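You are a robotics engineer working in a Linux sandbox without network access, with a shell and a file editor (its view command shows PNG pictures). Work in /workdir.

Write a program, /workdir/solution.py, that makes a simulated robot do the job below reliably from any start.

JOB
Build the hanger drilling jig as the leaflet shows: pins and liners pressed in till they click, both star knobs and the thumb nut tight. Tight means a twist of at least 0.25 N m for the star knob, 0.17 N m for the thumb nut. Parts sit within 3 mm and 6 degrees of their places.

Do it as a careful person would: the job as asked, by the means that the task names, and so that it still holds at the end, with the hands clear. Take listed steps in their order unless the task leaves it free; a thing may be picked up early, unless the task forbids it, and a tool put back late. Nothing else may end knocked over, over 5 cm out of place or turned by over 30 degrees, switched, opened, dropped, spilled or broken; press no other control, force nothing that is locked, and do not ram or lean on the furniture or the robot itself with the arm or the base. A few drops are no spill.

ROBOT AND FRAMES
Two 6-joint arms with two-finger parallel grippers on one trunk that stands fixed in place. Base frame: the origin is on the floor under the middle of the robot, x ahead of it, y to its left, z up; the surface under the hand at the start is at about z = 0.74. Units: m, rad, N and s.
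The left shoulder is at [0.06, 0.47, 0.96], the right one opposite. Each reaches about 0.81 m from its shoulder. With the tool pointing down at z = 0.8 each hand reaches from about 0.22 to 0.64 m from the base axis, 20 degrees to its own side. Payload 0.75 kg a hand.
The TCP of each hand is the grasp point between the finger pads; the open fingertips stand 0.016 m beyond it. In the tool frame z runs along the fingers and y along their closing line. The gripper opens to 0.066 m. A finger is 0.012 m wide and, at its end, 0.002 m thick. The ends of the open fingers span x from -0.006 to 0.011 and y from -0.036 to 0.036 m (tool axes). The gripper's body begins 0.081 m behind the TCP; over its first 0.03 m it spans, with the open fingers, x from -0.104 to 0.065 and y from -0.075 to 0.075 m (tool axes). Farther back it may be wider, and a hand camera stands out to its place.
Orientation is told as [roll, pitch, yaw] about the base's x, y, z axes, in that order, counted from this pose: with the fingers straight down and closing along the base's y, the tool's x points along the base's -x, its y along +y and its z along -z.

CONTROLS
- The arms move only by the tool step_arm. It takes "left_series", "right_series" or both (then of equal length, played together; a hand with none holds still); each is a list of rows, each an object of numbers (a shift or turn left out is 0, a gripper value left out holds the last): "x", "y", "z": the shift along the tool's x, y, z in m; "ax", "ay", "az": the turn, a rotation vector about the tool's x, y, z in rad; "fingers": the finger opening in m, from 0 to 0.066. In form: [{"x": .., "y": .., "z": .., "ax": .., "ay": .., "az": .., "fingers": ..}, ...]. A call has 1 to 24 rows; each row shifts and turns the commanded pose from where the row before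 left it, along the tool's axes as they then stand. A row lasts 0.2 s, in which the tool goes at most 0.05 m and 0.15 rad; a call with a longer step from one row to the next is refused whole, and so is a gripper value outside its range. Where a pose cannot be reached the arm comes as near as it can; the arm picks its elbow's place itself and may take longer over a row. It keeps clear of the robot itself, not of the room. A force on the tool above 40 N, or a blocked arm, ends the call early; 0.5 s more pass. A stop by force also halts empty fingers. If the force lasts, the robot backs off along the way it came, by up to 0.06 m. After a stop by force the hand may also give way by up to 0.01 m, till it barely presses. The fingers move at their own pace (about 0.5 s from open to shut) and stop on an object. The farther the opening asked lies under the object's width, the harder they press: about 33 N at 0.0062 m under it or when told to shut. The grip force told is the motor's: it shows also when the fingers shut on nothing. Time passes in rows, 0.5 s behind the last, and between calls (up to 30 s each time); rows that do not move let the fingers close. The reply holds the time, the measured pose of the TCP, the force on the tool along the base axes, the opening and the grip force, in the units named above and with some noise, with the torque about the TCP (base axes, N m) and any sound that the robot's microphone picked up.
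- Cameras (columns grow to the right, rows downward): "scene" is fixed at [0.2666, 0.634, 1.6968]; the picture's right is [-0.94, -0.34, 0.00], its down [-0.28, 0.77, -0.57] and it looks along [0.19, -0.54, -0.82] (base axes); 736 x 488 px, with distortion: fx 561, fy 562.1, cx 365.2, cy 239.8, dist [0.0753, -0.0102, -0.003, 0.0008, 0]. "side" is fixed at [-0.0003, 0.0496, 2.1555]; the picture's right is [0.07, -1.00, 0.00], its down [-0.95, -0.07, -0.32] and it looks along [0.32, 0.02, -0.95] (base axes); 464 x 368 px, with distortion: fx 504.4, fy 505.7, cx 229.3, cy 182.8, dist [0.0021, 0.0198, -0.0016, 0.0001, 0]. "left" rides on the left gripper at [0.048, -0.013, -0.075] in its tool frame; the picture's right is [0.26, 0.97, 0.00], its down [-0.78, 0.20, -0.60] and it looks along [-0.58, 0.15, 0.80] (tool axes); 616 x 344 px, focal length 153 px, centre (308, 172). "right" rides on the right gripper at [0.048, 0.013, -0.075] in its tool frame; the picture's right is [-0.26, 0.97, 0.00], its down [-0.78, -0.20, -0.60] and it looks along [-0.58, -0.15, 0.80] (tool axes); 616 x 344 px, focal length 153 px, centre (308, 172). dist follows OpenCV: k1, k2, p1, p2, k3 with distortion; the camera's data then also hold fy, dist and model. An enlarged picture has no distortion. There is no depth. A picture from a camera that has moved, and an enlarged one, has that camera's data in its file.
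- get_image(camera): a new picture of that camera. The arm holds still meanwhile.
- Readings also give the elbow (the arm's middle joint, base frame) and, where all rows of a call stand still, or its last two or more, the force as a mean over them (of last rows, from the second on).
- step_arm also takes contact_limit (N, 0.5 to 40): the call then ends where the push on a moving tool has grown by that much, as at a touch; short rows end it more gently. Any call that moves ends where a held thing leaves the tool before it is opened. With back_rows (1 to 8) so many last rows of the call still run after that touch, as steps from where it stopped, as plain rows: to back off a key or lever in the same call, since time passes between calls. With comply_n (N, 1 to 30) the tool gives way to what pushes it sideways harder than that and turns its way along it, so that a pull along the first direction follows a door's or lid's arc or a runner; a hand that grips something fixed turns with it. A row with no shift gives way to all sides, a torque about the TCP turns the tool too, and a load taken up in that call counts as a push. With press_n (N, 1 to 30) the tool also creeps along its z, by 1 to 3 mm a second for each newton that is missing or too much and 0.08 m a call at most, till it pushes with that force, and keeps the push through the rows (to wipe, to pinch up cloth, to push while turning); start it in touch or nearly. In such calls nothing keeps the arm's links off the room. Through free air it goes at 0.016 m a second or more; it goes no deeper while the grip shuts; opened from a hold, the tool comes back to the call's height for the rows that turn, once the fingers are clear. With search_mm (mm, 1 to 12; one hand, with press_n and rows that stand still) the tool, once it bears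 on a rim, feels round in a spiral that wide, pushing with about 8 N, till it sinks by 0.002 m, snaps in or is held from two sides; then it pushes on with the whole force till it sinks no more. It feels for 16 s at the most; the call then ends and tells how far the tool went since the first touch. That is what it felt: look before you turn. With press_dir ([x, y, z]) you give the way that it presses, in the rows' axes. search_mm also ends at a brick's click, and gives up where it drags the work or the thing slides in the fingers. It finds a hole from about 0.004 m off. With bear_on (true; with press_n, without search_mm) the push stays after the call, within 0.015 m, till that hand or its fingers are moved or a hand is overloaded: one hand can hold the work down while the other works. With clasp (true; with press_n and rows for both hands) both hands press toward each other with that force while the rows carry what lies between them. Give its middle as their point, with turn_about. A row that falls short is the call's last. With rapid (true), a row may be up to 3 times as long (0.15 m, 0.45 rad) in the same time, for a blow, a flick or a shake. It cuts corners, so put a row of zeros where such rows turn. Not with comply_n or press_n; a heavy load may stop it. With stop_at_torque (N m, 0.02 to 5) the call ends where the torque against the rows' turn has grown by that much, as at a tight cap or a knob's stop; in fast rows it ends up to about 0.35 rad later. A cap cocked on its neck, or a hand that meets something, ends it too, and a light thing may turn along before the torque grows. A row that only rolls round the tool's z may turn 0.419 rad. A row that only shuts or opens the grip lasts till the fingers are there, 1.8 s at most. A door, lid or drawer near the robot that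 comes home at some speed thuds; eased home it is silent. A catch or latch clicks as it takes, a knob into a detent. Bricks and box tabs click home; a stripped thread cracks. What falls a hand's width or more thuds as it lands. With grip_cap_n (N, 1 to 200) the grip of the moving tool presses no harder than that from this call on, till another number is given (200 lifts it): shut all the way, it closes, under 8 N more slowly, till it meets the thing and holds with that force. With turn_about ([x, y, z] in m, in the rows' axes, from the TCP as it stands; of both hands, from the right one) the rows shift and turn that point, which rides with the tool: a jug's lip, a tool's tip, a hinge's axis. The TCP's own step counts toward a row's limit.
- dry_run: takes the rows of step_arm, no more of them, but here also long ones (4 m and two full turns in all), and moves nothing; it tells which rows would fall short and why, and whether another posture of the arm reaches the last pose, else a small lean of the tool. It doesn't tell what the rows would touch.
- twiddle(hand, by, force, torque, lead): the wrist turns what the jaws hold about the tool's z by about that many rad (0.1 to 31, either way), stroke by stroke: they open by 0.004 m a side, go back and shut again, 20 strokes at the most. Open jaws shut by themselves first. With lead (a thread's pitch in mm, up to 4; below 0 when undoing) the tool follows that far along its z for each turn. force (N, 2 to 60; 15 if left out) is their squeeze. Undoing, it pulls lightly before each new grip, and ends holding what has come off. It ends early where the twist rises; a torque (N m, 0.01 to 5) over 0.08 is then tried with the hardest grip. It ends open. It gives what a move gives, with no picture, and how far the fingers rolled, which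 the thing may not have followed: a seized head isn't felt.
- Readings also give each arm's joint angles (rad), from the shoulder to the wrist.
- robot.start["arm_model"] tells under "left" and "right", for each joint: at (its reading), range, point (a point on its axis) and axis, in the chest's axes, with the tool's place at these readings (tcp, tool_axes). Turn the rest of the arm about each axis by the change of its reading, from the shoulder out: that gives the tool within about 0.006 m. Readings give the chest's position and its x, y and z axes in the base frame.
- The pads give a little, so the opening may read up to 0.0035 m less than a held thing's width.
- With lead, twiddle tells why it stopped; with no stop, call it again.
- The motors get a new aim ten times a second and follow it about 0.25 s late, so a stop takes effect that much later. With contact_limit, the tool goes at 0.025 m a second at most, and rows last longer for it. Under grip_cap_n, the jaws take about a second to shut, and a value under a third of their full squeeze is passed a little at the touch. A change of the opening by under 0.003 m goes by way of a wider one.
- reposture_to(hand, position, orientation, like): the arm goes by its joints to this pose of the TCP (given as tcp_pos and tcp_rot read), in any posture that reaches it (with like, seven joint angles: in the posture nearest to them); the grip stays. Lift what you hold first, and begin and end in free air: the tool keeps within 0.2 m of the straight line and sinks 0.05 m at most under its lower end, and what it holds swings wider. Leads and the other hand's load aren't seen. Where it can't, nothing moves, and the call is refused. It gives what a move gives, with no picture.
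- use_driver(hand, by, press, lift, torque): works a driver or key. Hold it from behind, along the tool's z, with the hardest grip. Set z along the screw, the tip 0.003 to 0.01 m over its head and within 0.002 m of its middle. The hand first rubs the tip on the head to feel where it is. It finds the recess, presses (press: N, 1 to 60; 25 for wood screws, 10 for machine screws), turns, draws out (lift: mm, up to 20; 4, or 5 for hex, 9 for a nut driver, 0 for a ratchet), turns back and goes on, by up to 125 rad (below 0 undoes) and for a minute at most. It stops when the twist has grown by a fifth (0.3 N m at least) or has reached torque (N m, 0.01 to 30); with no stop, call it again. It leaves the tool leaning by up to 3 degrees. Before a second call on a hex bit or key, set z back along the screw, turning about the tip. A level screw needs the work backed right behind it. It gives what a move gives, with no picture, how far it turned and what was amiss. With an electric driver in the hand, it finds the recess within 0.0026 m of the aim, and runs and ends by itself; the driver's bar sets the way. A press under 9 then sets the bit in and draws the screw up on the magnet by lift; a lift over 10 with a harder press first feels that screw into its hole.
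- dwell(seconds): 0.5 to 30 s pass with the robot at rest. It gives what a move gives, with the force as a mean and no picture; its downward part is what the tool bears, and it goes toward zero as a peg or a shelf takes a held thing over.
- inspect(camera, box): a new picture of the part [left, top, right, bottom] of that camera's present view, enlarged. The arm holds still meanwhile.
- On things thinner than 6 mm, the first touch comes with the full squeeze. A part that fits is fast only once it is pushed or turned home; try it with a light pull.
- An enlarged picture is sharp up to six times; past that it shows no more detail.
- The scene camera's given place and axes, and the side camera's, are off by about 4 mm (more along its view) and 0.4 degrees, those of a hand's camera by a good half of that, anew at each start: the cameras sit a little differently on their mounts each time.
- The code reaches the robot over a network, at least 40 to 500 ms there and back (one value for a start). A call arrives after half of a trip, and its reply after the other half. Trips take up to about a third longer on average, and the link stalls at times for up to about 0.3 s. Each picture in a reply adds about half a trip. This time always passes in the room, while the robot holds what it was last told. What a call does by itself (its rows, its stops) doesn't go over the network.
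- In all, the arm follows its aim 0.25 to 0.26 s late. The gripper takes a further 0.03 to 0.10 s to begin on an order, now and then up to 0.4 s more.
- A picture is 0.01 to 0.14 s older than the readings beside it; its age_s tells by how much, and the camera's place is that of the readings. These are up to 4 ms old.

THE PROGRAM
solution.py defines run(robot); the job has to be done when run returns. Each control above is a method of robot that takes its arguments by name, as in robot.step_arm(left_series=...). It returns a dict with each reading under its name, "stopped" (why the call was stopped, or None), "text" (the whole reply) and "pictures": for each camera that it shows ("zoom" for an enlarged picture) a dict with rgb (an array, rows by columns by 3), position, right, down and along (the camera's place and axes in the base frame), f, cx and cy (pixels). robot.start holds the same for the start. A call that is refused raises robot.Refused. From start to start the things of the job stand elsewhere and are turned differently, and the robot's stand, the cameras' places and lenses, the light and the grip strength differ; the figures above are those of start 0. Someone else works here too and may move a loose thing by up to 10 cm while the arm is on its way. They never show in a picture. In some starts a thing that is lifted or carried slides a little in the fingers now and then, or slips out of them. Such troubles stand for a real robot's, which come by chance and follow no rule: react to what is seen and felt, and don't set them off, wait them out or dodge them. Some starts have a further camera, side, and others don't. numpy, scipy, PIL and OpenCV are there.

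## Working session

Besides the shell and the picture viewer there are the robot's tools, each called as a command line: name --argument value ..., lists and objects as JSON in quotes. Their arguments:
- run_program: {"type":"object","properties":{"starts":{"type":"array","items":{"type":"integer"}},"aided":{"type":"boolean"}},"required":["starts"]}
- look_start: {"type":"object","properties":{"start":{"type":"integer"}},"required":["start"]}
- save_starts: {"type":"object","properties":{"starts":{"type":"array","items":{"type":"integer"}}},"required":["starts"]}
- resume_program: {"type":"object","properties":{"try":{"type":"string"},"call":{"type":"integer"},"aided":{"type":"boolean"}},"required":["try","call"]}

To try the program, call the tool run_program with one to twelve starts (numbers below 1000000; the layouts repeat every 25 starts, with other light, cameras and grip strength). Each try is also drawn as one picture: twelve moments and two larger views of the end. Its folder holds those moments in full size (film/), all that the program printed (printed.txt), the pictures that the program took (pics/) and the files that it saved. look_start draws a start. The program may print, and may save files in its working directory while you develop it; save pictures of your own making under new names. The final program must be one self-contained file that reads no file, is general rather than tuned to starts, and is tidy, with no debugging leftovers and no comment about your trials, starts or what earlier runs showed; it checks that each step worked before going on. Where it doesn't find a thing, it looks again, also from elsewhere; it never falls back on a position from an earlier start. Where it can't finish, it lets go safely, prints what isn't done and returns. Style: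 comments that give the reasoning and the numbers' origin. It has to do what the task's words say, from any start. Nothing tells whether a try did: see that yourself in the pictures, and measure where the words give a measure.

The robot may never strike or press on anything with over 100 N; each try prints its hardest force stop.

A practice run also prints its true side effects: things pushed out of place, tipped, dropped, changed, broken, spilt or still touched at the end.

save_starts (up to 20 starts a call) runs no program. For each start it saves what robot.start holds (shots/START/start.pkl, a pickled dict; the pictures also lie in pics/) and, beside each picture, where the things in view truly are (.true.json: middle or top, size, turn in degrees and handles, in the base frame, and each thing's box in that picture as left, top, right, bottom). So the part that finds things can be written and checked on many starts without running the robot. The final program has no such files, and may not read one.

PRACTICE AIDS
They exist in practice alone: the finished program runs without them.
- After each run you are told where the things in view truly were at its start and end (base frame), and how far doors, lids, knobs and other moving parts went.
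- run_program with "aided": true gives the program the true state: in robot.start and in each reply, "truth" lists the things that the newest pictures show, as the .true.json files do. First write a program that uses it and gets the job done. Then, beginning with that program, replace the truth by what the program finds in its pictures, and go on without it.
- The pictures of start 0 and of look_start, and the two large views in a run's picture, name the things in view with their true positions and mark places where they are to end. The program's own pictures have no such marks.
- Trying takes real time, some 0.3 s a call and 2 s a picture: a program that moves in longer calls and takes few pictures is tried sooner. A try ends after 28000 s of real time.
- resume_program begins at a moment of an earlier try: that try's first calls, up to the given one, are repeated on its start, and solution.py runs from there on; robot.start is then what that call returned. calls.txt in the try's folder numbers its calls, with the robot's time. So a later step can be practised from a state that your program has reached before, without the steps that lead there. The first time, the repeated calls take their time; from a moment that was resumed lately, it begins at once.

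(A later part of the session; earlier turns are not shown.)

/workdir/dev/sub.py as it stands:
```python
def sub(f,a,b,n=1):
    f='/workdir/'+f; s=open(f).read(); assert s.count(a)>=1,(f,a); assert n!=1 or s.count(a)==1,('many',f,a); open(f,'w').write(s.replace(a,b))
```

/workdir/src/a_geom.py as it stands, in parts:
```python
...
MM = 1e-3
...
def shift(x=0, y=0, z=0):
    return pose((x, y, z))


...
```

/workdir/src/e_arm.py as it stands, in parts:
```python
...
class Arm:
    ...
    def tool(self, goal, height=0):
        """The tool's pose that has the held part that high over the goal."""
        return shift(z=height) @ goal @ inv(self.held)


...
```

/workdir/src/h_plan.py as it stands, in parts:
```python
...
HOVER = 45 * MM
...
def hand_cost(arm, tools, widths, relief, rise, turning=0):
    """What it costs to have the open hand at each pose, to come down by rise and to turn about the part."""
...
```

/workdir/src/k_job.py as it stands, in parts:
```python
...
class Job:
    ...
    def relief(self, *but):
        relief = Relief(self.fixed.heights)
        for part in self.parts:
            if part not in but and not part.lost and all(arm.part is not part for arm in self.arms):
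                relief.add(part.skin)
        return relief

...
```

```bash
cd /workdir && cat src/i_fit.py src/k_job.py
```

```text
# ---------------------------------------------------------------- putting the held part in

def next_guess(misses):
    """Where a hole most likely is, given the offsets at which the part has stood on its rim.

    It is mostly within 1 mm of where it is thought to be, and takes the part from about 1.2 mm off.
    """
    steps = np.arange(-4, 4.1, 0.25) * MM
    offsets = grid(steps, steps)
    belief = sum(share * np.exp(-(offsets ** 2).sum(-1) / (2 * sigma ** 2)) / sigma ** 2
                 for share, sigma in ((0.7, 0.9 * MM), (0.3, 2 * MM)))
    for miss in misses:
        belief *= 1 - 0.7 * np.exp(-(norm(offsets - miss, axis=-1) / (1.3 * MM)) ** 4)
    return offsets.reshape(-1, 2)[gaussian_filter(belief, 3).argmax()]


def enter(arm, goal, depth, misses):
    """Pecks at the hole or the stud till the part goes on; tells whether it did.

    The arm is too soft to slide a part along a rim, so it lifts between tries.
    """
    for _ in range(4):
        guess = shift(*next_guess(misses)) @ goal
        arm.glide(arm.tool(guess, depth + 3 * MM), 6 * MM)
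        arm.settle(arm.tool(guess, depth + 3 * MM), MM, 3)
        above = arm.off(goal)
        arm.glide(arm.tool(guess, depth - 8 * MM), 2.4 * MM)
        show(arm, goal, 'peck %s from %s' % (next_guess(misses) / MM, above[:3] / MM))  #DBG
        if arm.off(goal)[2] < depth - 4 * MM:
            return True
        if len(misses) < 6: truly(arm, arm.part.kind, goal, 1)  #DBG
        misses += [above[:2], (above + arm.off(goal))[:2] / 2]
    return False


def jiggle(arm, goal, strength):
    """Bears down lightly while pushing and twisting the part to and fro: once in its pocket, it stays."""
    aims = []
    for a in np.linspace(0, 2 * np.pi, 17)[1:]:
        q = arm.joints(arm.tool(nudge(goal, spread(0, 0, 0, 0, 0, 1.5 * strength * np.sin(3 * a)))), arm.q)
        aims.append(arm.aim(q, 0 * q, (3 * strength * np.sin(2 * a), 1.5 * strength * np.sin(a), -4)))
    arm.play(arm.rows(aims))
    show(arm, goal, 'jiggled')  #DBG


def press(arm, tool, forces):
    """Pushes down towards the tool's pose with each force (N) in turn; tells whether it clicked."""
    q = arm.joints(tool, arm.q)
    heading = q - arm.joints(shift(z=10 * MM) @ tool, q)
    for force in forces:
        if not clicked(arm):
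            arm.play(arm.rows([arm.aim(q, heading, (0, 0, -force))] * 2))
            say('    F%d' % force, mmdeg(gap(arm.hand, tool)), 'F', arm.force, 'M', arm.torque * 10)  #DBG
    return clicked(arm)


def clicked(arm):
    """A catch snaps as it takes, and pops if the part comes out again."""
    return max(arm.heard.rfind('snap'), arm.heard.rfind('click')) > arm.heard.rfind('pop')


def drive_home(arm, goal, strength):
    """Brings a part that has entered down to its seat; tells whether it may be let go."""
    kind = arm.part.kind
    arm.lower(arm.tool(goal, -1.5 * MM))
    show(arm, goal, 'down')  #DBG
    if kind in PRESSED:
        if SKIP_PRESS(kind, goal): return True  #DBG
        # The catch gives at 12 to 15 N; at about 18 N the part would slide in the pads.
        if arm.off(goal)[2] < 7 * MM:
            press(arm, arm.tool(goal), (9, 13, 16))
        return arm.off(goal)[2] < 7 * MM
    # The pockets of the risers and the keeper are 2.6 mm deep: too little to tell by the readings.
    if kind in (RISER, KEEPER) and arm.off(goal)[2] < 6 * MM or kind is STRIP and arm.off(goal)[2] > MM:
        jiggle(arm, goal, strength)
    if arm.off(goal)[2] > 2 * MM:
        jiggle(arm, goal, 1.4 * strength)
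    return arm.off(goal)[2] < 3.5 * MM


def tamp(arm, part, relief):
    """Pushes a pin or a liner that stands in its hole home with the fingertips; tells whether it clicked.

    The tips stand on the middle of a pin, and on both sides of a liner's bore.
    """
    opening = 18 * MM if part.kind is LINER else 3 * MM
    top = apply(part.T, 2 * part.kind.middle)
    tools = np.array([pose(top) @ leaning(yaw * DEG, lean * DEG) @ shift(-10.5 * MM * (lean > 0), 0, -16 * MM)
                      for yaw in range(0, 360, 15) for lean in range(-40, 50, 5)])
    cost = hand_cost(arm, shift(z=-6 * MM) @ tools, np.full(len(tools), opening - SLACK), relief, 30 * MM)
    if not np.isfinite(cost.min()):
        return False
    tool = tools[cost.argmin()]
    travel(arm, arm.joints(shift(z=25 * MM) @ tool), relief)
    arm.grip(opening)
    arm.glide(shift(z=3 * MM) @ tool, 8 * MM)
    arm.settle(shift(z=3 * MM) @ tool)
    arm.glide(shift(z=-2 * MM) @ tool, 2 * MM)
    press(arm, shift(z=-4 * MM) @ tool, (9, 14, 19, 24))
    arm.play(arm.rows([arm.aim(arm.q, 0 * arm.q)] * 2 + arm.line(shift(z=40 * MM) @ tool, 12 * MM)))
    return clicked(arm)


def about(T, point, angle):
    """T turned about the upright through the point; an array of angles gives an array of poses."""
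    return pose(point) @ turn(Z, angle) @ pose(-point) @ T


def turning_room(arm, tool, point, width, relief):
    """How far the open hand can turn back and forth about the upright through the point."""
    angles = np.arange(-8, 9) * STROKE / 4
    fine = hand_cost(arm, about(tool, point, angles), np.full(17, width), relief, 0) < 14
    return [STROKE / 4 * np.argmin(np.r_[side, False]) for side in (fine[9:], fine[7::-1])]


def start_thread(arm, goal, depth, pitch, room):
    """Sets the part on its stud and turns it; a light pull tells whether the thread has taken it."""
    arm.glide(arm.tool(goal, depth + 3 * MM), 6 * MM)
    arm.settle(arm.tool(goal, depth + 3 * MM), 0.8 * MM, 4)
    arm.glide(arm.tool(goal, depth - 2 * MM), 2 * MM)
    show(arm, goal, 'set')  #DBG
    angles = -np.linspace(0, room, int(room / 0.12) + 2)[1:]
    arm.play(arm.rows(arm.aims(about(arm.tool(goal, depth), goal[:3, 3], angles), arm.q, (0, 0, -2))))
    show(arm, goal, 'turned')  #DBG
    low = arm.hand
    arm.glide(shift(z=6 * MM) @ low, 2 * MM)
    show(arm, goal, 'pulled')  #DBG
    return arm.hand[2, 3] - low[2, 3] < 2.5 * MM


def run_down(arm, goal, depth, pitch, tight, back, forth, width):
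    """Screws the part down stroke by stroke; tells whether it ended tight.

    The base is too far off for the fingers to stand upright over the studs, so the whole hand
    swings round the stud, leaning. The grip is the clutch: it is kept so light that it slips at
    about twice the twist asked for, well before the thread is harmed.
    """
    point, turned = goal[:3, 3], forth
    tool = arm.tool(goal)
    tool = shift(*(point - apply(tool, PAD))[:2]) @ tool
    arm.part, span = None, min(back + forth, 2.5 * STROKE) // (STROKE / 2 - 1e-6) * STROKE / 2
    angles = -forth + np.linspace(0, span, int(span / 0.33) + 2)
    stalls = 0
    for _ in range(int(2 * depth / pitch * 2 * np.pi / span)):
        poses = about(shift(z=max(depth - pitch * turned / (2 * np.pi), 0)) @ tool, point, angles)
        cap = [12, 12, 16, 20, 26, 200][stalls]  #DBG
        rows = [{'fingers': min(width + 2 * SLACK, FULL_OPENING)}] + arm.rows(arm.aims(poses[1:], arm.q), rapid=True) + [{'fingers': 0.0}]
        rows += arm.rows(arm.aims(poses[-2::-1], arm.joints(poses[-1], arm.q)), rapid=True)
        arm.play(rows, rapid=True, grip_cap_n=cap)
        turned += span
        say('    stroke', round(turned / 2 / np.pi, 2), mmdeg(gap(arm.hand, poses[0])), 'F', arm.force, 'M', arm.torque * 10, 'w %.1f' % (arm.opening / MM), cap, arm.reply[arm.name + '_grip_force'])  #DBG
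        if _ % 4 == 0 or stalls: truly(arm, KNOB if width > .03 else NUT, goal, 1)  #DBG
        stalls = stalls + 1 if arm.torque[2] > 0.3 or stalls > 1 else 0
        if stalls == (6 if goal[1, 3] > 0.1 or width < .03 else 2):
            return True
    return False


# ---------------------------------------------------------------- the job

class Job:
    def __init__(self, robot):
        self.robot = robot
        self.arms = [Arm(robot, name) for name in ('left', 'right')]
        self.parts, self.fixed, self.out = [], Relief(), None
        self.dice = np.random.default_rng(0)

    def set_up(self):
        for arm in self.arms:
            arm.swing(parked(arm))
        self.base = Part(BASE, find_base(self.robot))
        self.fixed.add(self.base.skin)
        for arm in self.arms:
            self.use(arm)
            calibrate(arm, self.base.T, self.fixed)

    # -- what stands where

    def relief(self, *but):
        relief = Relief(self.fixed.heights)
        for part in self.parts:
            if part not in but and not part.lost and all(arm.part is not part for arm in self.arms):
                relief.add(part.skin)
        return relief

    def around(self, point, *but):
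        """The shapes that may block the sight of something at the point."""
        return [(p.kind.shape, p.T) for p in [self.base, *self.parts]
                if p not in but and not p.lost and norm(p.middle - point) < p.kind.radius + 0.12]

    def loose(self, kind=None):
        return [p for p in self.parts if not p.place and not p.lost and kind in (None, p.kind)]

    def holder(self, place):
        return next(p for p in [self.base, *self.parts] if p.kind is place.holder)

    def goal(self, place):
        return self.holder(place).T @ place.T

    def sight_goal(self, view, place, part, T):
        """Where the place is by this picture, which shows the part at T."""
        holder = self.holder(place)
        others = self.around(T[:3, 3], holder, part) + [(part.kind.shape, T)]
        fit = Fit([view], holder.kind.shape, holder.T, spread(0.7, 0.7, 0.7, 0.15, 0.15, 0.25), others, (8, 4))
        say('  holder', mmdeg(gap(fit.T @ place.T, holder.T @ place.T)), '%.2f' % fit.score, fit.count)  #DBG
        return (fit.T if fit.score > 0.5 else holder.T) @ place.T

    # -- carrying

    def use(self, arm):
        """Only one arm is over the table at a time."""
        if self.out not in (None, arm):
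            travel(self.out, parked(self.out), self.relief())
        self.out = arm

    def close_in(self, arm, tool, opening):
        """Lines the open fingers up just over the part, and lowers them round it."""
        above = clear_over(tool, bulk(arm, opening), self.relief(), 10 * MM)
        arm.play([{'fingers': opening}] + arm.rows(arm.line(above, 12 * MM)))
        arm.settle(above, 2 * MM)
        if not arm.lower(shift(z=MM) @ tool):
            raise Mishap('the fingers came down on something')
        arm.settle(tool, 1.5 * MM)

    def pick(self, part, move):
        """Takes the part, unless a close look shows it too far from where the move was planned for."""
        arm, kind = move.arm, part.kind
        self.use(arm)
        opening = min(move.width + SLACK, FULL_OPENING)
        travel(arm, arm.joints(clear_over(move.tool, bulk(arm, opening), self.relief(), 35 * MM)), self.relief())
        view = arm.look(part.middle, kind.radius + 15 * MM)
        fit = locate([view], kind.shape, [part.T], spread(5, 5, 0.4, 0.15, 0.15, 5), 12 * MM, 2 * MM, self.around(part.middle, part))
        say('pick', kind.name, arm.name, 'lean', round(np.arcsin(-move.tool[2, 0]) / DEG), 'q', arm.q, 'seen', mmdeg(gap(fit.T, part.T)), '%.2f' % fit.score)  #DBG
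        note('pick', kind=kind.name, view=pack(view), T=fit.T, was=part.T)  #DBG
        if fit.score < 0.4:
            part.lost = True
            raise Mishap(f'the {kind.name} is not where it was')
        tool, part.T = fit.T @ inv(part.T) @ move.tool, fit.T
        if not np.isfinite(hand_cost(arm, tool[None], np.array([move.width]), self.relief(part), HOVER)[0]):
            return False
        self.close_in(arm, tool, opening)
        arm.grip(0, grip_cap_n=200)
        say('  gripped', round(arm.opening / MM, 1), arm.reply[arm.name + '_grip_force'], 'off', mmdeg(gap(arm.hand, tool)))  #DBG
        # The pads give up to 3.5 mm.
        if not -4.5 * MM < arm.opening - move.width < 3 * MM:
            part.lost = True
            arm.grip(opening)
            raise Mishap(f'the fingers missed the {kind.name}')
        # The fingers centre the part between them; along them it stays where it was.
        x, _, z = (inv(arm.hand) @ tool)[:3, 3]
        arm.part, arm.held = part, shift(x, 0, z) @ inv(tool) @ part.T
        arm.glide(clear_over(arm.hand, bulk(arm), self.relief(), 30 * MM), 15 * MM)
        return True

    def look_at_held(self, arm):
        """Finds out how the part sits in the fingers by now.

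        One picture tells little about distance, so a slide is believed only if it fits clearly better.
        """
        kind = arm.part.kind
        view = arm.look(apply(arm.hand @ arm.held, kind.middle), max(kind.radius, 40 * MM))
        hand = arm.hand_at(view.q)
        was, axes = hand @ arm.held, hand[:3, [0, 2, 1]]
        fit = Fit([view], kind.shape, was, spread(0.8, 0.7, 0.5, 0.7, 1, 1.2), axes=axes)
        swivels = [hand @ pose(PAD) @ turn(Y, a * DEG) @ pose(-PAD) @ arm.held for a in range(-24, 25, 6)]
        slid = locate([view], kind.shape, swivels, spread(3, 3, 0.7, 1.5, 2, 5), 10 * MM, 1.25 * MM, most=4, axes=axes)
        say('  held', mmdeg(gap(inv(hand) @ fit.T, arm.held)), '%.2f' % fit.score, fit.count, 'or', mmdeg(gap(inv(hand) @ slid.T, arm.held)), '%.2f' % slid.score, 'opening', round(arm.opening / MM, 1))  #DBG
        note('held', kind=kind.name, view=pack(view), T=fit.T, slid=slid.T, was=was)  #DBG
        arm.held = inv(hand) @ (slid if slid.score > max(fit.score + 0.06, 0.45) else fit).T
        return view

    def bring(self, arm, target, height, turning=0):
        """Carries the part over the target, turned the way that suits the arm best, and looks at it there."""
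        kind, relief = arm.part.kind, self.relief()
        twins = kind.twins if kind.ways else np.vstack([turn(Z, a * DEG) @ kind.twins for a in (0, 5, 10)])
        costs = lambda twins: hand_cost(arm, target @ twins @ inv(arm.held), np.full(len(twins), arm.opening), relief, height, turning)
        cost = costs(twins)
        for _ in range(3):
            say('  place cost %.1f' % cost.min())  #DBG
            if not np.isfinite(cost.min()):
                break
            best = cost.argmin()
            travel(arm, arm.joints(arm.tool(target @ twins[best], height)), relief)
            view = self.look_at_held(arm)
            cost = costs(twins)
            if cost[best] < cost.min() + 3:
                return twins[best], view
        raise Mishap(f'the {kind.name} sits badly in the fingers')

    def let_go(self, arm, T):
        """Takes the push off, opens the fingers on the part, which is then at T, and rises clear."""
        arm.part.T, arm.part, opening = T, None, min(arm.opening + 1.5 * MM + SLACK, FULL_OPENING)
        above = clear_over(arm.hand, bulk(arm, opening), self.relief(), 35 * MM)
        arm.play(arm.rows([arm.aim(arm.q, 0 * arm.q)] * 2) + [{'fingers': float(opening)}] + arm.rows(arm.line(above, 15 * MM)))

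    def lay_down(self, arm, target):
        target = target @ self.bring(arm, target, 10 * MM)[0]
        arm.glide(arm.tool(target, -MM), 5 * MM)
        show(arm, target, 'laid')  #DBG
        self.let_go(arm, shift(*arm.off(target)[:2]) @ target)

    def get_rid(self, arm):
        """Lays the held part down wherever the hand can."""
        kind, relief = arm.part.kind, self.relief()
        stops = free_poses(kind, range(len(kind.rests)), relief, self.spots(kind))
        stops = (stops[:, None] @ kind.twins).reshape(-1, 4, 4)
        cost = hand_cost(arm, stops @ inv(arm.held), np.full(len(stops), arm.opening), relief, HOVER)
        self.lay_down(arm, stops[(cost + 4 * (np.abs(stops[:, 2, 2]) < 0.9) + 2 * self.dice.random(len(cost))).argmin()])

    # -- installing

    def install(self, arm, place):
        part, kind = arm.part, place.kind
        twin, view = self.bring(arm, self.goal(place), place.depth + 8 * MM, STROKE * (kind in SCREWED))
        misses = []
        for attempt in range(3):
            goal = self.sight_goal(view, place, part, arm.hand_at(view.q) @ arm.held) @ twin
            arm.heard = ''
            if kind in SCREWED:
                pitch, tight = SCREWED[kind]
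                back, forth = turning_room(arm, arm.tool(goal), goal[:3, 3], kind.grips[0][1] * MM + SLACK, self.relief())
                say('  room', round(back / DEG), round(forth / DEG))  #DBG
                done = start_thread(arm, goal, place.depth, pitch, forth) and run_down(arm, goal, place.depth, pitch, tight, back, forth, kind.grips[0][1] * MM)
                arm.part = part
            else:
                done = enter(arm, goal, place.depth, misses) and drive_home(arm, goal, 1 + attempt / 4)
            if done:
                break
            arm.glide(shift(z=place.depth + 8 * MM - arm.off(goal)[2]) @ arm.hand, 8 * MM)
            view = self.look_at_held(arm)
        else:
            raise Mishap(f'the {kind.name} would not go in')
        self.let_go(arm, self.goal(place))
        for _ in range(3 * (kind in PRESSED)):
            if not clicked(arm):
                self.check(arm, part, place)
                tamp(arm, part, self.relief(part))
        if kind in PRESSED and clicked(arm):
            self.check(arm, part, place)  #DBG
            part.T = self.goal(place)
        elif not self.check(arm, part, place):
            raise Mishap(f'the {kind.name} is not down in its place')
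        part.place = place

    def check(self, arm, part, place):
        """Looks where the part has come to rest; tells whether that is its place."""
        kind = part.kind
        view = arm.look(part.middle, max(kind.radius + 10 * MM, 50 * MM))
        T = self.sight_goal(view, place, part, part.T)
        starts = [shift(z=height * MM) @ T @ turn(Z, a * DEG) for height in (0, 2.6, 5.5)
                  for a in (range(0, 72, 12) if kind is KNOB else [0])]
        fit = locate([view], kind.shape, starts, spread(0.5, 0.5, 2, 1, 1, 5 if kind is KNOB else 1), 0, MM,
                     self.around(part.middle, part), most=6)
        off = gap(fit.T, T)
        say('  CHECK', mmdeg(off), '%.2f' % fit.score, fit.count)  #DBG
        note('check', kind=kind.name, view=pack(view), T=fit.T, was=T)  #DBG
        truly(arm, kind, T)  #DBG
        if fit.score < 0.3:
            part.lost = True
            raise Mishap(f'the {kind.name} is not seen in its place')
        seated = off[2] < (1.5 if kind in (RISER, KEEPER) else 2.5) * MM and norm(off[3:5]) < 3 * DEG
        part.T = self.goal(place) if seated and kind is not PLATE else fit.T
        return seated

    # -- the order of work

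    def plan(self, part, place=None):
        handicap = [2 * (arm is not self.out) for arm in self.arms]
        # After a mishap the costs are shaken, so that the same grasp is not tried again and again.
        handicap = np.array(handicap)[:, None] + 2 * part.mishaps * self.dice.random((2, len(grasps(part.kind)[0])))
        return plan(self.arms, part, place and (self.goal(place), place.depth), self.relief(part), self.spots(part.kind), handicap)

    def in_the_way(self, part, place):
        """A loose part that lies on this part, or on the base once that is to be covered."""
        under = Relief()
        under.add(part.skin)
        if place and place.kind in (STRIP, RISER, PLATE):
            under.add(self.base.skin)
        for other in self.loose():
            if other is not part and under.heights[under.cells(other.middle)] > TABLE and other.middle[2] > part.middle[2] - 0.03:
                return other

    def next_move(self, places):
        """The part to move next, the move, and the place if that move brings it there."""
        parts = sorted(self.loose(places[0].kind), key=lambda p: p.middle[1])
        # Of two, the left one goes to the left place.
        pairs = [(parts[-1], places[-1]), (parts[0], places[0])]
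        for part, place in pairs:
            if other := self.in_the_way(part, place):
                part, place = other, other.kind is part.kind and place or None
            if move := self.plan(part, place):
                return part, move, place if move.last else None
        # Room is made by laying a neighbour aside.
        for other in sorted(self.loose(), key=lambda p: norm(p.middle - part.middle))[:4]:
            if other is not part and (move := self.plan(other)):
                return other, move, None
        raise Stuck(f'no way was found to grasp the {part.kind.name}')

    def work_on(self, places):
        part, move, place = self.next_move(places)
        say('move', part.kind.name, move.arm.name, 'cost %.1f' % move.cost, move.last, move.target[:3, 3] * 1e3)  #DBG
        try:
            if self.pick(part, move):
                self.install(move.arm, place) if place else self.lay_down(move.arm, move.target)
        except Mishap:
            part.mishaps += 1
            raise

    def recover(self):
        """Leaves the hand empty and clear of things, and finds what has gone astray."""
        arm = self.out
        arm.glide(clear_over(arm.hand, bulk(arm), self.relief(), 15 * MM))
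        if arm.part:
            self.get_rid(arm)
        self.find()

    def build(self):
        troubled = False
        for step in STEPS:
            for tries in itertools.count():
                places = [place for place in step if all(p.place is not place for p in self.parts)]
                if not places:
                    break
                if tries > 10:
                    raise Stuck(f'too many tries with the {step[0].kind.name}')
                try:
                    if troubled:
                        self.recover()
                    troubled = False
                    self.work_on(places)
                except Mishap as mishap:
                    print(f'Trying again: {mishap}.')
                    troubled = True
```

```bash
cd /workdir && cat dev/common.py dev/x6.py dev/fake.py dev/h.py dev/util.py dev/build.py; ls shots/0 shots/0/pics start0 start0/pics; ls runs
```

```text
def aided_parts(job):
    things = {(t['name'], tuple(t['centre'])): t for t in job.robot.start['truth']}
    off = sum(a.errors[6:9] for a in job.arms) / 2 * [1, 1, 0]
    job.parts = [Part(NAMES[t['name']], shift(*off) @ true_pose(t)) for t in things.values()]
    job.fixed.add(apply(shift(y=-.23) @ job.base.T, RACK.skin))
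    job.fixed.heights[int((job.base.T[0, 3] + .2 - .1) / .002):] = 1.0
    job.spots = lambda kind: grid(np.arange(.31, .45, .045), np.arange(-.15, .16, .05), [TABLE]).reshape(-1, 3)
    def find():
        for p in job.parts:
            if p.lost:
                job.robot.get_image(camera='scene')
                c = [shift(*off) @ true_pose(t) for t in job.robot.last['truth'] if NAMES.get(t['name']) is p.kind]
                p.T = max(c, key=lambda T: min([norm(T[:3, 3] - o.T[:3, 3]) for o in job.parts if o is not p and o.kind is p.kind] or [0])); p.lost = False
                say('refound', p.kind.name, p.T[:3, 3] * 1e3, p.T[2, 2])
    job.find = find
SKIP_PRESS = lambda kind, goal: False
def truly(arm, kind, goal, fresh=False):
    if fresh: arm.robot.get_image(camera=arm.name)
    th = [t for t in arm.robot.last.get('truth', []) if NAMES.get(t['name']) is kind]
    if th:
        t = min(th, key=lambda t: norm(np.array(t['centre']) - goal[:3, 3])); say('   truth', t['centre'], t['yaw'], t['tilt'])
class Spy:
    def __init__(self, robot): self.robot, self.start, self.Refused, self.last = robot, robot.start, robot.Refused, {}
    def __getattr__(self, name):
        def call(**kw):
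            r = getattr(self.robot, name)(**kw)
            if r.get('truth'): self.last = r
            return r
        return call
CACHE = {2: ([526.7, 58.9, -0.1],
  [-6.8,-2.3,2.4,35.7,40.,50.5,15.6,-7.9,-1.,2.3,-1.,0.8,0.9,-0.7,-2.9,2.3,-2.9,-0.3,4.3,0.7,2.],
  [-22.7,0.,-4.9,71.3,-22.3,25.3,0.1,-13.2,0.3,0.8,1.5,-2.7,1.4,-0.6,0.9,2.3,0.,0.3,0.7,1.1,4.3])}
def fast_set_up(job, n):
    (x, y, yaw), *errors = CACHE[n]
    job.base = Part(BASE, shift(x * MM, y * MM, TABLE) @ turn(Z, yaw * DEG))
    job.fixed.add(job.base.skin)
    for arm, e in zip(job.arms, errors):
        arm.errors = np.array(e) * 1e-3
        arm.swing(parked(arm))
SKIP_PRESS = lambda kind, goal: kind is LINER and goal[0, 3] < .52
def run(robot):
    job = Job(Spy(robot))
    try:
        fast_set_up(job, 2); aided_parts(job); job.build()
    finally:
        dump()
NAMES = {'stop pin': PIN, 'thick washer': WASHER, 'brass liner': LINER, 'drill bushing': BUSHING, 'thumb nut': NUT,
         'star knob': KNOB, 'keeper bar': KEEPER, 'riser block': RISER, 'backing strip': STRIP, 'guide plate': PLATE}
def true_pose(t, yaw=None):
    k = NAMES[t['name']]
    yaw = t['yaw'] + 90 * (k.ways == 2) - 90 * (k.ways == 5) if yaw is None else yaw
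    return pose(t['centre']) @ turn(Z, yaw * DEG) @ turn(Y, t['tilt'] * DEG) @ shift(*-k.middle)
import sys; sys.path.insert(0,'/workdir/dev')
from util import truth,start,load,pic,sheet,ortho
import build,glob,os,json
exec(compile(build.text(),'SRC','exec'))
np.set_printoptions(precision=2,suppress=True,linewidth=200)
def draw(view,shape,T,others=(),img=None,col=(255,0,255),k=1):
    img=cv2.resize(view.rgb,None,fx=k,fy=k,interpolation=cv2.INTER_CUBIC) if img is None else img
    for u,v in (view.outline(shape,T,others)[1]+.5)*k-.5:
        img[int(round(v)),int(round(u))]=col
        if k>1: img[int(round(v))+1,int(round(u))]=col; img[int(round(v)),int(round(u))+1]=col
    return img
def mmdeg(g): return np.r_[g[:3]/MM,g[3:]/DEG]
import json,glob,pickle,numpy as np,cv2
from PIL import Image
def truth(i):
    seen={}
    for f in glob.glob(f'/workdir/shots/{i}/pics/*.true.json'):
        for t in json.load(open(f))['things']:
            seen[(t['name'],tuple(t['centre']))]=t
    return list(seen.values())
def start(i): return pickle.load(open(f'/workdir/shots/{i}/start.pkl','rb'))
def project(p,X):
    R=np.array([p['right'],p['down'],p['along']]); c=(np.asarray(X)-np.array(p['position']))@R.T
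    x=c[...,0]/c[...,2]; y=c[...,1]/c[...,2]
    if 'dist' in p:
        k1,k2,p1,p2,k3=p['dist']; r2=x*x+y*y; g=1+k1*r2+k2*r2*r2+k3*r2**3
        x,y=x*g+2*p1*x*y+p2*(r2+2*x*x), y*g+p1*(r2+2*y*y)+2*p2*x*y
    return np.stack([p['f']*x+p['cx'],p.get('fy',p['f'])*y+p['cy']],-1)
def ortho(p,z=0.75,x0=0.15,x1=0.85,y0=-0.55,y1=0.55,res=0.002):
    xs=np.arange(x1,x0,-res); ys=np.arange(y1,y0,-res)
    X=np.stack(np.broadcast_arrays(xs[:,None],ys[None,:],z),-1)
    uv=project(p,X).astype(np.float32)
    return cv2.remap(p['rgb'],uv[...,0],uv[...,1],cv2.INTER_LINEAR)
def load(run):
    L=pickle.load(open(glob.glob(f'/workdir/runs/{run}*/log.pkl')[0],'rb'))
    return L
def pic(e): return list(e['pictures'].values())[0]
def sheet(ims,cols,name,scale=1):
    h=max(i.shape[0] for i in ims); w=max(i.shape[1] for i in ims)
    rows=(len(ims)+cols-1)//cols
    W=np.zeros((rows*h,cols*w,3),np.uint8)
    for k,i in enumerate(ims): W[(k//cols)*h:(k//cols)*h+i.shape[0],(k%cols)*w:(k%cols)*w+i.shape[1]]=i
    if scale!=1: W=cv2.resize(W,None,fx=scale,fy=scale,interpolation=cv2.INTER_AREA if scale<1 else cv2.INTER_CUBIC)
    Image.fromarray(W).save('/workdir/pics/'+name+'.png')
def ray(p,uv):
    return np.array(p['along'])+np.array(p['right'])*(uv[0]-p['cx'])/p['f']+np.array(p['down'])*(uv[1]-p['cy'])/p['f']
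def back(p,uv,z):
    d=ray(p,uv); o=np.array(p['position']); return o+d*(z-o[2])/d[2]
def tri(p1,u1,p2,u2):
    A=np.zeros((3,3)); b=np.zeros(3)
    for p,u in((p1,u1),(p2,u2)):
        d=ray(p,u); d/=np.linalg.norm(d); M=np.eye(3)-np.outer(d,d); A+=M; b+=M@np.array(p['position'])
    return np.linalg.solve(A,b)
import sys,glob,re
def text(extra=(),debug=True,upto='z'):
    s=''.join(open(f).read() for f in sorted(glob.glob('/workdir/src/[a-y]_*.py')) if f.split('/')[-1][0]<=upto)
    s+=''.join('\n'+open(f).read() for f in extra)
    if not debug:
        s=re.sub(r'(?ms)^[ ]*#DBG\{\n.*?^[ ]*#DBG\}\n','',s)
        s=''.join(l for l in s.splitlines(True) if '#DBG' not in l)
    return s
if __name__=='__main__':
    a=sys.argv[1:]
    s=text([x for x in a if x!='final'],'final' not in a)
    compile(s,'solution.py','exec'); open('/workdir/solution.py','w').write(s); print(len(s.splitlines()),'lines')
shots/0:
pics
start.pkl

shots/0/pics:
000_left.json
000_left.png
000_left.true.json
000_right.json
000_right.png
000_right.true.json
000_scene.json
000_scene.png
000_scene.true.json
000_side.json
000_side.png
000_side.true.json

start0:
pics

start0/pics:
000_left.json
000_left.png
000_right.json
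000_right.png
000_scene.json
000_scene.png
000_side.json
000_side.png
002_start0
003_start0
004_start0
005_start0
006_start0
007_start0
008_start0
009_start2
009_start8
010_start0
011_start2
012_start2
013_start18
013_start2
014_start2
015_start2
016_start2
017_start2
018_start2
019_start2
020_start2
021_start2
022_start2
023_start2
024_start2
025_start2
026_start2
```

View /workdir/start0/pics/000_scene.png

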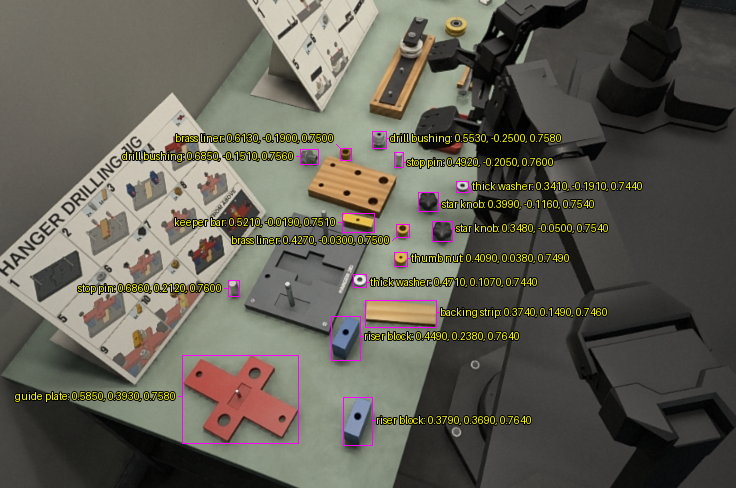

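```bash
cd /workdir && ls pics | head -100; cat shots/0/pics/000_scene.true.json | head -c 3500
```

```text
a.png
b.png
close.png
close2.png
leaf.png
leaf2.png
ov0.png
ov1.png
ov2.png
ov3.png
reach.png
{"time_s": 0.0, "things": [{"name": "backing strip", "centre": [0.374, 0.149, 0.746], "size": [0.04, 0.13, 0.012], "yaw": 105.0, "tilt": 0, "foot_top_z": [0.74, 0.752], "box": [365, 300, 436, 327]}, {"name": "guide plate", "centre": [0.585, 0.393, 0.758], "size": [0.2, 0.14, 0.036], "yaw": 172.0, "tilt": 0, "foot_top_z": [0.74, 0.776], "box": [182, 355, 298, 443]}, {"name": "riser block", "centre": [0.379, 0.369, 0.764], "size": [0.026, 0.06, 0.049], "yaw": -1.0, "tilt": 0, "foot_top_z": [0.74, 0.789], "box": [343, 397, 372, 445]}, {"name": "thick washer", "centre": [0.341, -0.191, 0.744], "size": [0.025, 0.024, 0.008], "yaw": -39.0, "tilt": 0, "foot_top_z": [0.74, 0.748], "box": [456, 181, 468, 192]}, {"name": "drill bushing", "centre": [0.685, -0.151, 0.756], "size": [0.032, 0.03, 0.037], "yaw": -58.0, "tilt": 105, "foot_top_z": [0.732, 0.78], "box": [300, 149, 318, 164]}, {"name": "riser block", "centre": [0.449, 0.238, 0.764], "size": [0.026, 0.06, 0.049], "yaw": -5.0, "tilt": 0, "foot_top_z": [0.74, 0.789], "box": [331, 316, 360, 360]}, {"name": "thick washer", "centre": [0.471, 0.107, 0.744], "size": [0.025, 0.024, 0.008], "yaw": -178.0, "tilt": 0, "foot_top_z": [0.74, 0.748], "box": [353, 274, 366, 287]}, {"name": "drill bushing", "centre": [0.553, -0.25, 0.758], "size": [0.032, 0.03, 0.037], "yaw": 35.0, "tilt": 0, "foot_top_z": [0.74, 0.777], "box": [372, 131, 386, 148]}, {"name": "keeper bar", "centre": [0.521, -0.019, 0.751], "size": [0.02, 0.064, 0.021], "yaw": 94.0, "tilt": 0, "foot_top_z": [0.74, 0.761], "box": [342, 213, 374, 232]}, {"name": "stop pin", "centre":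 [0.686, 0.212, 0.76], "size": [0.016, 0.016, 0.04], "yaw": 21.0, "tilt": 0, "foot_top_z": [0.74, 0.78], "box": [228, 280, 239, 296]}, {"name": "star knob", "centre": [0.399, -0.116, 0.754], "size": [0.041, 0.039, 0.028], "yaw": 56.0, "tilt": 0, "foot_top_z": [0.74, 0.768], "box": [418, 192, 438, 211]}, {"name": "brass liner", "centre": [0.427, -0.03, 0.75], "size": [0.026, 0.025, 0.02], "yaw": -120.0, "tilt": 0, "foot_top_z": [0.74, 0.759], "box": [396, 224, 409, 237]}, {"name": "stop pin", "centre": [0.492, -0.205, 0.76], "size": [0.016, 0.016, 0.04], "yaw": 67.0, "tilt": 0, "foot_top_z": [0.74, 0.78], "box": [394, 152, 403, 167]}, {"name": "star knob", "centre": [0.348, -0.05, 0.754], "size": [0.041, 0.039, 0.028], "yaw": -97.0, "tilt": 0, "foot_top_z": [0.74, 0.768], "box": [432, 221, 452, 241]}, {"name": "brass liner", "centre": [0.613, -0.19, 0.75], "size": [0.026, 0.025, 0.02], "yaw": -50.0, "tilt": 0, "foot_top_z": [0.74, 0.759], "box": [340, 148, 351, 160]}, {"name": "thumb nut", "centre": [0.409, 0.038, 0.749], "size": [0.025, 0.024, 0.018], "yaw": -148.0, "tilt": 0, "foot_top_z": [0.74, 0.758], "box": [394, 252, 407, 266]}]}
```

View /workdir/pics/leaf.png

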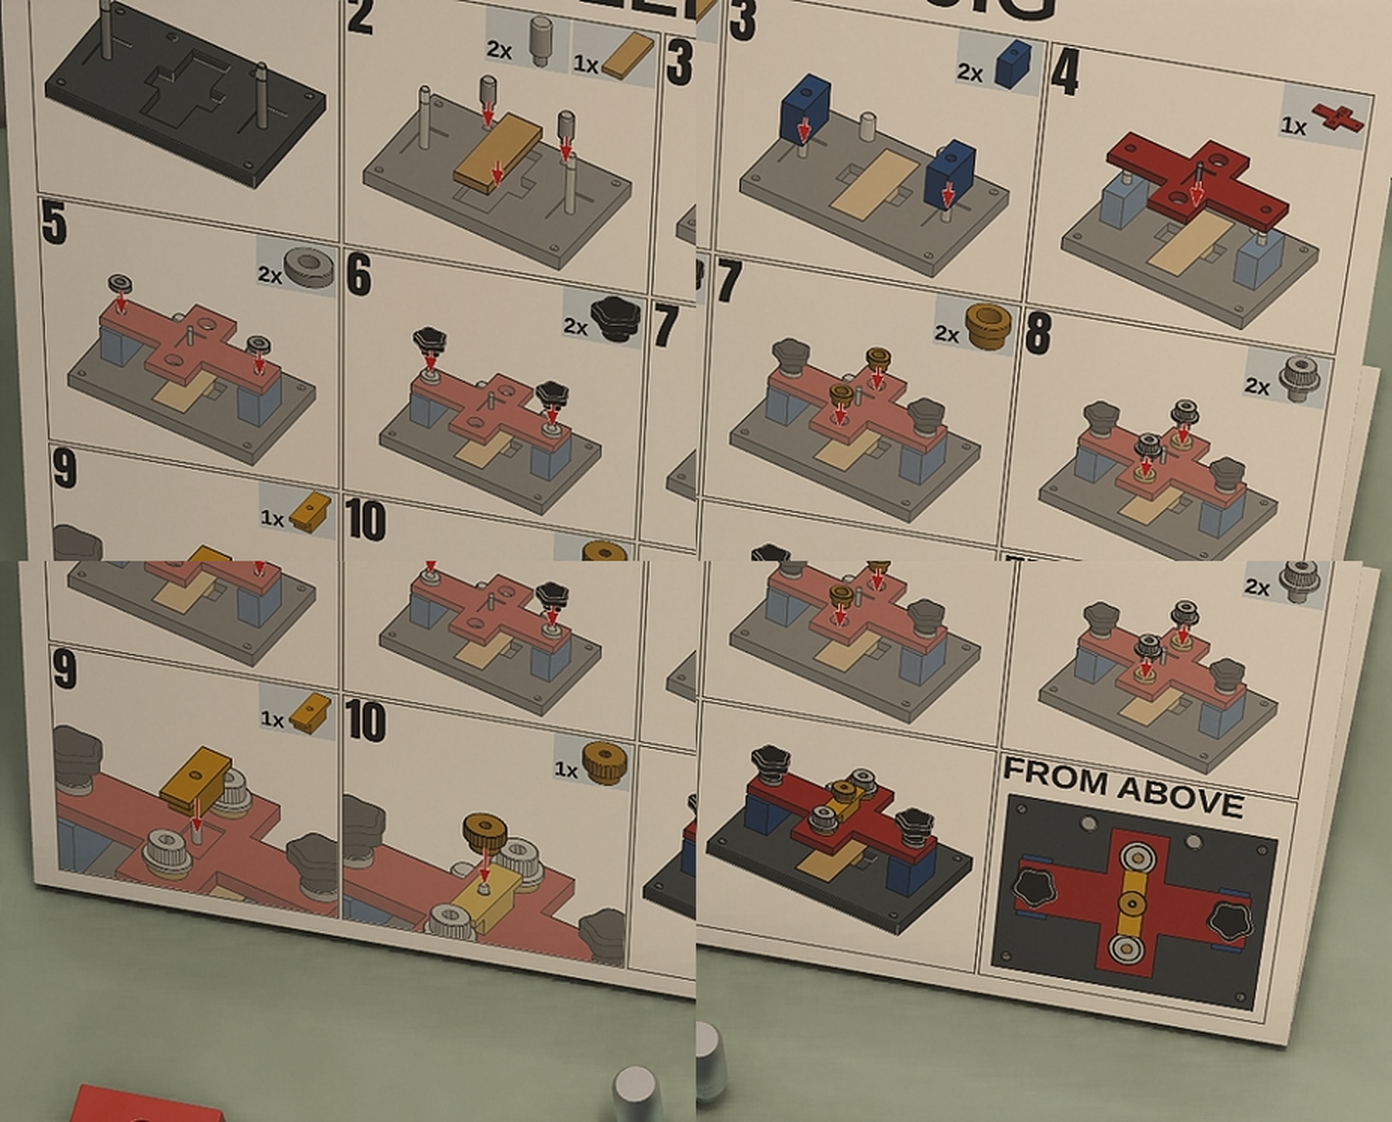

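```bash
cd /workdir && cat dev/sub.py && python3 - <<'E'
import sys; sys.path.insert(0,'dev')
from sub import sub
sub('src/k_job.py', """        if not np.isfinite(hand_cost(arm, tool[None], np.array([move.width]), self.relief(part), HOVER)[0]):""",
"""        if not np.isfinite(hand_cost(arm, (shift(z=MM) @ tool)[None], np.array([move.width - 2 * MM]), self.relief(part), HOVER)[0]):""")
sub('src/k_job.py', """        costs = lambda twins: hand_cost(arm, target @ twins @ inv(arm.held), np.full(len(twins), arm.opening), relief, height, turning)
""", """        # It does no harm if the fingertips land a little before the part does.
        costs = lambda twins: hand_cost(arm, shift(z=3 * MM) @ target @ twins @ inv(arm.held), np.full(len(twins), arm.opening), relief, height, turning)
""")
E
python3 dev/build.py dev/fake.py dev/common.py dev/x6.py
```

```text
def sub(f,a,b,n=1):
    f='/workdir/'+f; s=open(f).read(); assert s.count(a)>=1,(f,a); assert n!=1 or s.count(a)==1,('many',f,a); open(f,'w').write(s.replace(a,b))
1533 lines
```

run_program --starts '[2]' --aided true

```text
start 2: the program crashed; ended at 424 s after 268 calls; force stops 0; side effects: none; picture: runs/027_start2/film.png
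truly, at the start (base frame, m): backing strip middle [0.324, 0.209, 0.746], turned 70.0 degrees; guide plate middle [0.532, 0.259, 0.758], turned -15.0 degrees; riser block middle [0.297, 0.369, 0.764], turned -29.0 degrees; thick washer middle [0.324, -0.042, 0.744], turned 168.0 degrees; drill bushing middle [0.336, 0.109, 0.758], turned 138.0 degrees; riser block middle [0.32, 0.285, 0.764], turned -82.0 degrees; thick washer middle [0.317, -0.207, 0.744], turned -135.0 degrees; drill bushing middle [0.331, -0.272, 0.758], turned 37.0 degrees; keeper bar middle [0.398, -0.076, 0.751], turned -11.0 degrees; stop pin middle [0.382, 0.136, 0.76], turned 83.0 degrees; star knob middle [0.514, -0.273, 0.754], turned -38.0 degrees; brass liner middle [0.4, -0.178, 0.75], turned -135.0 degrees; stop pin middle [0.483, -0.071, 0.76], turned 0.0 degrees; star knob middle [0.317, 0.017, 0.754], turned 98.0 degrees; brass liner middle [0.371, 0.005, 0.75], turned -107.0 degrees; thumb nut middle [0.324, -0.131, 0.749], turned 83.0 degrees
truly, at the end (base frame, m): backing strip middle [0.519, 0.07, 0.752], turned -90.0 degrees; guide plate middle [0.52, 0.07, 0.822], turned -90.0 degrees; riser block middle [0.52, 0.155, 0.779], turned -90.0 degrees; thick washer middle [0.52, 0.155, 0.82], turned 0.0 degrees; drill bushing middle [0.336, 0.109, 0.758], turned 138.0 degrees; riser block middle [0.519, -0.015, 0.779], turned 90.0 degrees; thick washer middle [0.317, -0.207, 0.744], turned -135.0 degrees; drill bushing middle [0.305, -0.088, 0.758], turned 0.0 degrees; keeper bar middle [0.398, -0.076, 0.751], turned -11.0 degrees; stop pin middle [0.59, 0.115, 0.766], turned 158.0 degrees; star knob middle [0.514, -0.273, 0.754], turned -38.0 degrees; brass liner middle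 [0.365, -0.146, 0.752], turned 49.0 degrees; stop pin middle [0.59, 0.025, 0.766], turned 13.0 degrees; star knob middle [0.317, 0.017, 0.754], turned 98.0 degrees; brass liner middle [0.371, 0.005, 0.75], turned -107.0 degrees; thumb nut middle [0.303, -0.042, 0.749], turned 50.0 degrees
1  0.6 -0.  -0.3 -0. ] 0.73 opening 24.7
 296.4     laid [ 1.6  1.5 -0.4  0.5 -0.4 -0.1] F [-2.  -4.2  2.3] M [-0.9  0.   0.6] w 24.7
 298.4 move liner right cost 6.0 False [ 355. -150.  740.]
 303.2 pick liner right lean 0 q [ 0.9  0.5  1.8 -0.1  0.9  0.9] seen [-1.6 -0.7 -0.3 -0.  -0.1 -0. ] 0.72
 307.0   gripped 23.9 33.2 off [ 0.2  0.2 -0.3 -0.   0.1 -0.2]
 308.2   place cost 0.0
 310.0   held [-0.6 -1.1  0.5  0.2 -0.9  0. ] 0.74 166 or [-0.7 -1.2  0.7  0.5 -1.1  0. ] 0.75 opening 23.9
 311.9     laid [ 1.7  3.6 -0.1  0.4 -0.5  0. ] F [-4.9 -4.4  3.1] M [-1.4  0.5 -0.5] w 23.9
 313.9 move liner right cost 6.0 False [ 310. -150.  740.]
 317.2 pick liner right lean 0 q [ 0.9  0.6  1.6 -0.1  1.   0. ] seen [ 0.1  1.1 -0.1  0.1 -0.   0. ] 0.76
 320.8   gripped 24.4 33.2 off [-0.2  0.1 -0.6 -0.   0.2  0. ]
 322.0   place cost 0.0
 323.2    >> stopped (right hand): the held thing left the tool; the commanded pose is now the measured one ['stopped (right hand): the held thing left the tool; the commanded pose is now the measured one']
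Trying again: the liner slipped out.
 325.0 refound liner [ 366.6 -163.8  749.8] 0.22495105434386492
 325.0 move liner right cost 13.0 False [ 310. -150.  740.]
 357.2 pick liner right lean -17 q [ 0.8  0.8  1.2 -0.1  1.4 -0.1] seen [ 2.2  6.4  0.   0.  -0.   1.4] 0.22
Trying again: the liner is not where it was.
 358.4 refound liner [ 366.6 -163.8  749.8] 0.22495105434386492
 358.4 move liner right cost 12.3 False [ 310. -150.  740.]
 390.3 pick liner right lean -22 q [ 0.8  0.9  1.1 -0.1  1.6 -0.1] seen [ 6.3 10.8 -0.  -0.  -0.   3.1] 0.28
Trying again: the liner is not where it was.
 391.5 refound liner [ 366.6 -163.8  749.8] 0.22495105434386492
 391.5 move liner right cost 12.9 False [ 310. -150.  740.]
 423.4 pick liner right lean -17 q [ 0.8  0.8  1.2 -0.1  1.4 -0.1] seen [ 6.9 11.1 -0.   0.  -0.   1.4] 0.32
Trying again: the liner is not where it was.
 423.4 real seconds 775
Traceback (most recent call last):
  File "solution.py", line 1531, in run
    fast_set_up(job, 2); aided_parts(job); job.build()
                                           ~~~~~~~~~^^
  File "solution.py", line 1470, in build
    raise Stuck(f'too many tries with the {step[0].kind.name}')
<run_path>.Stuck: too many tries with the washer
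```

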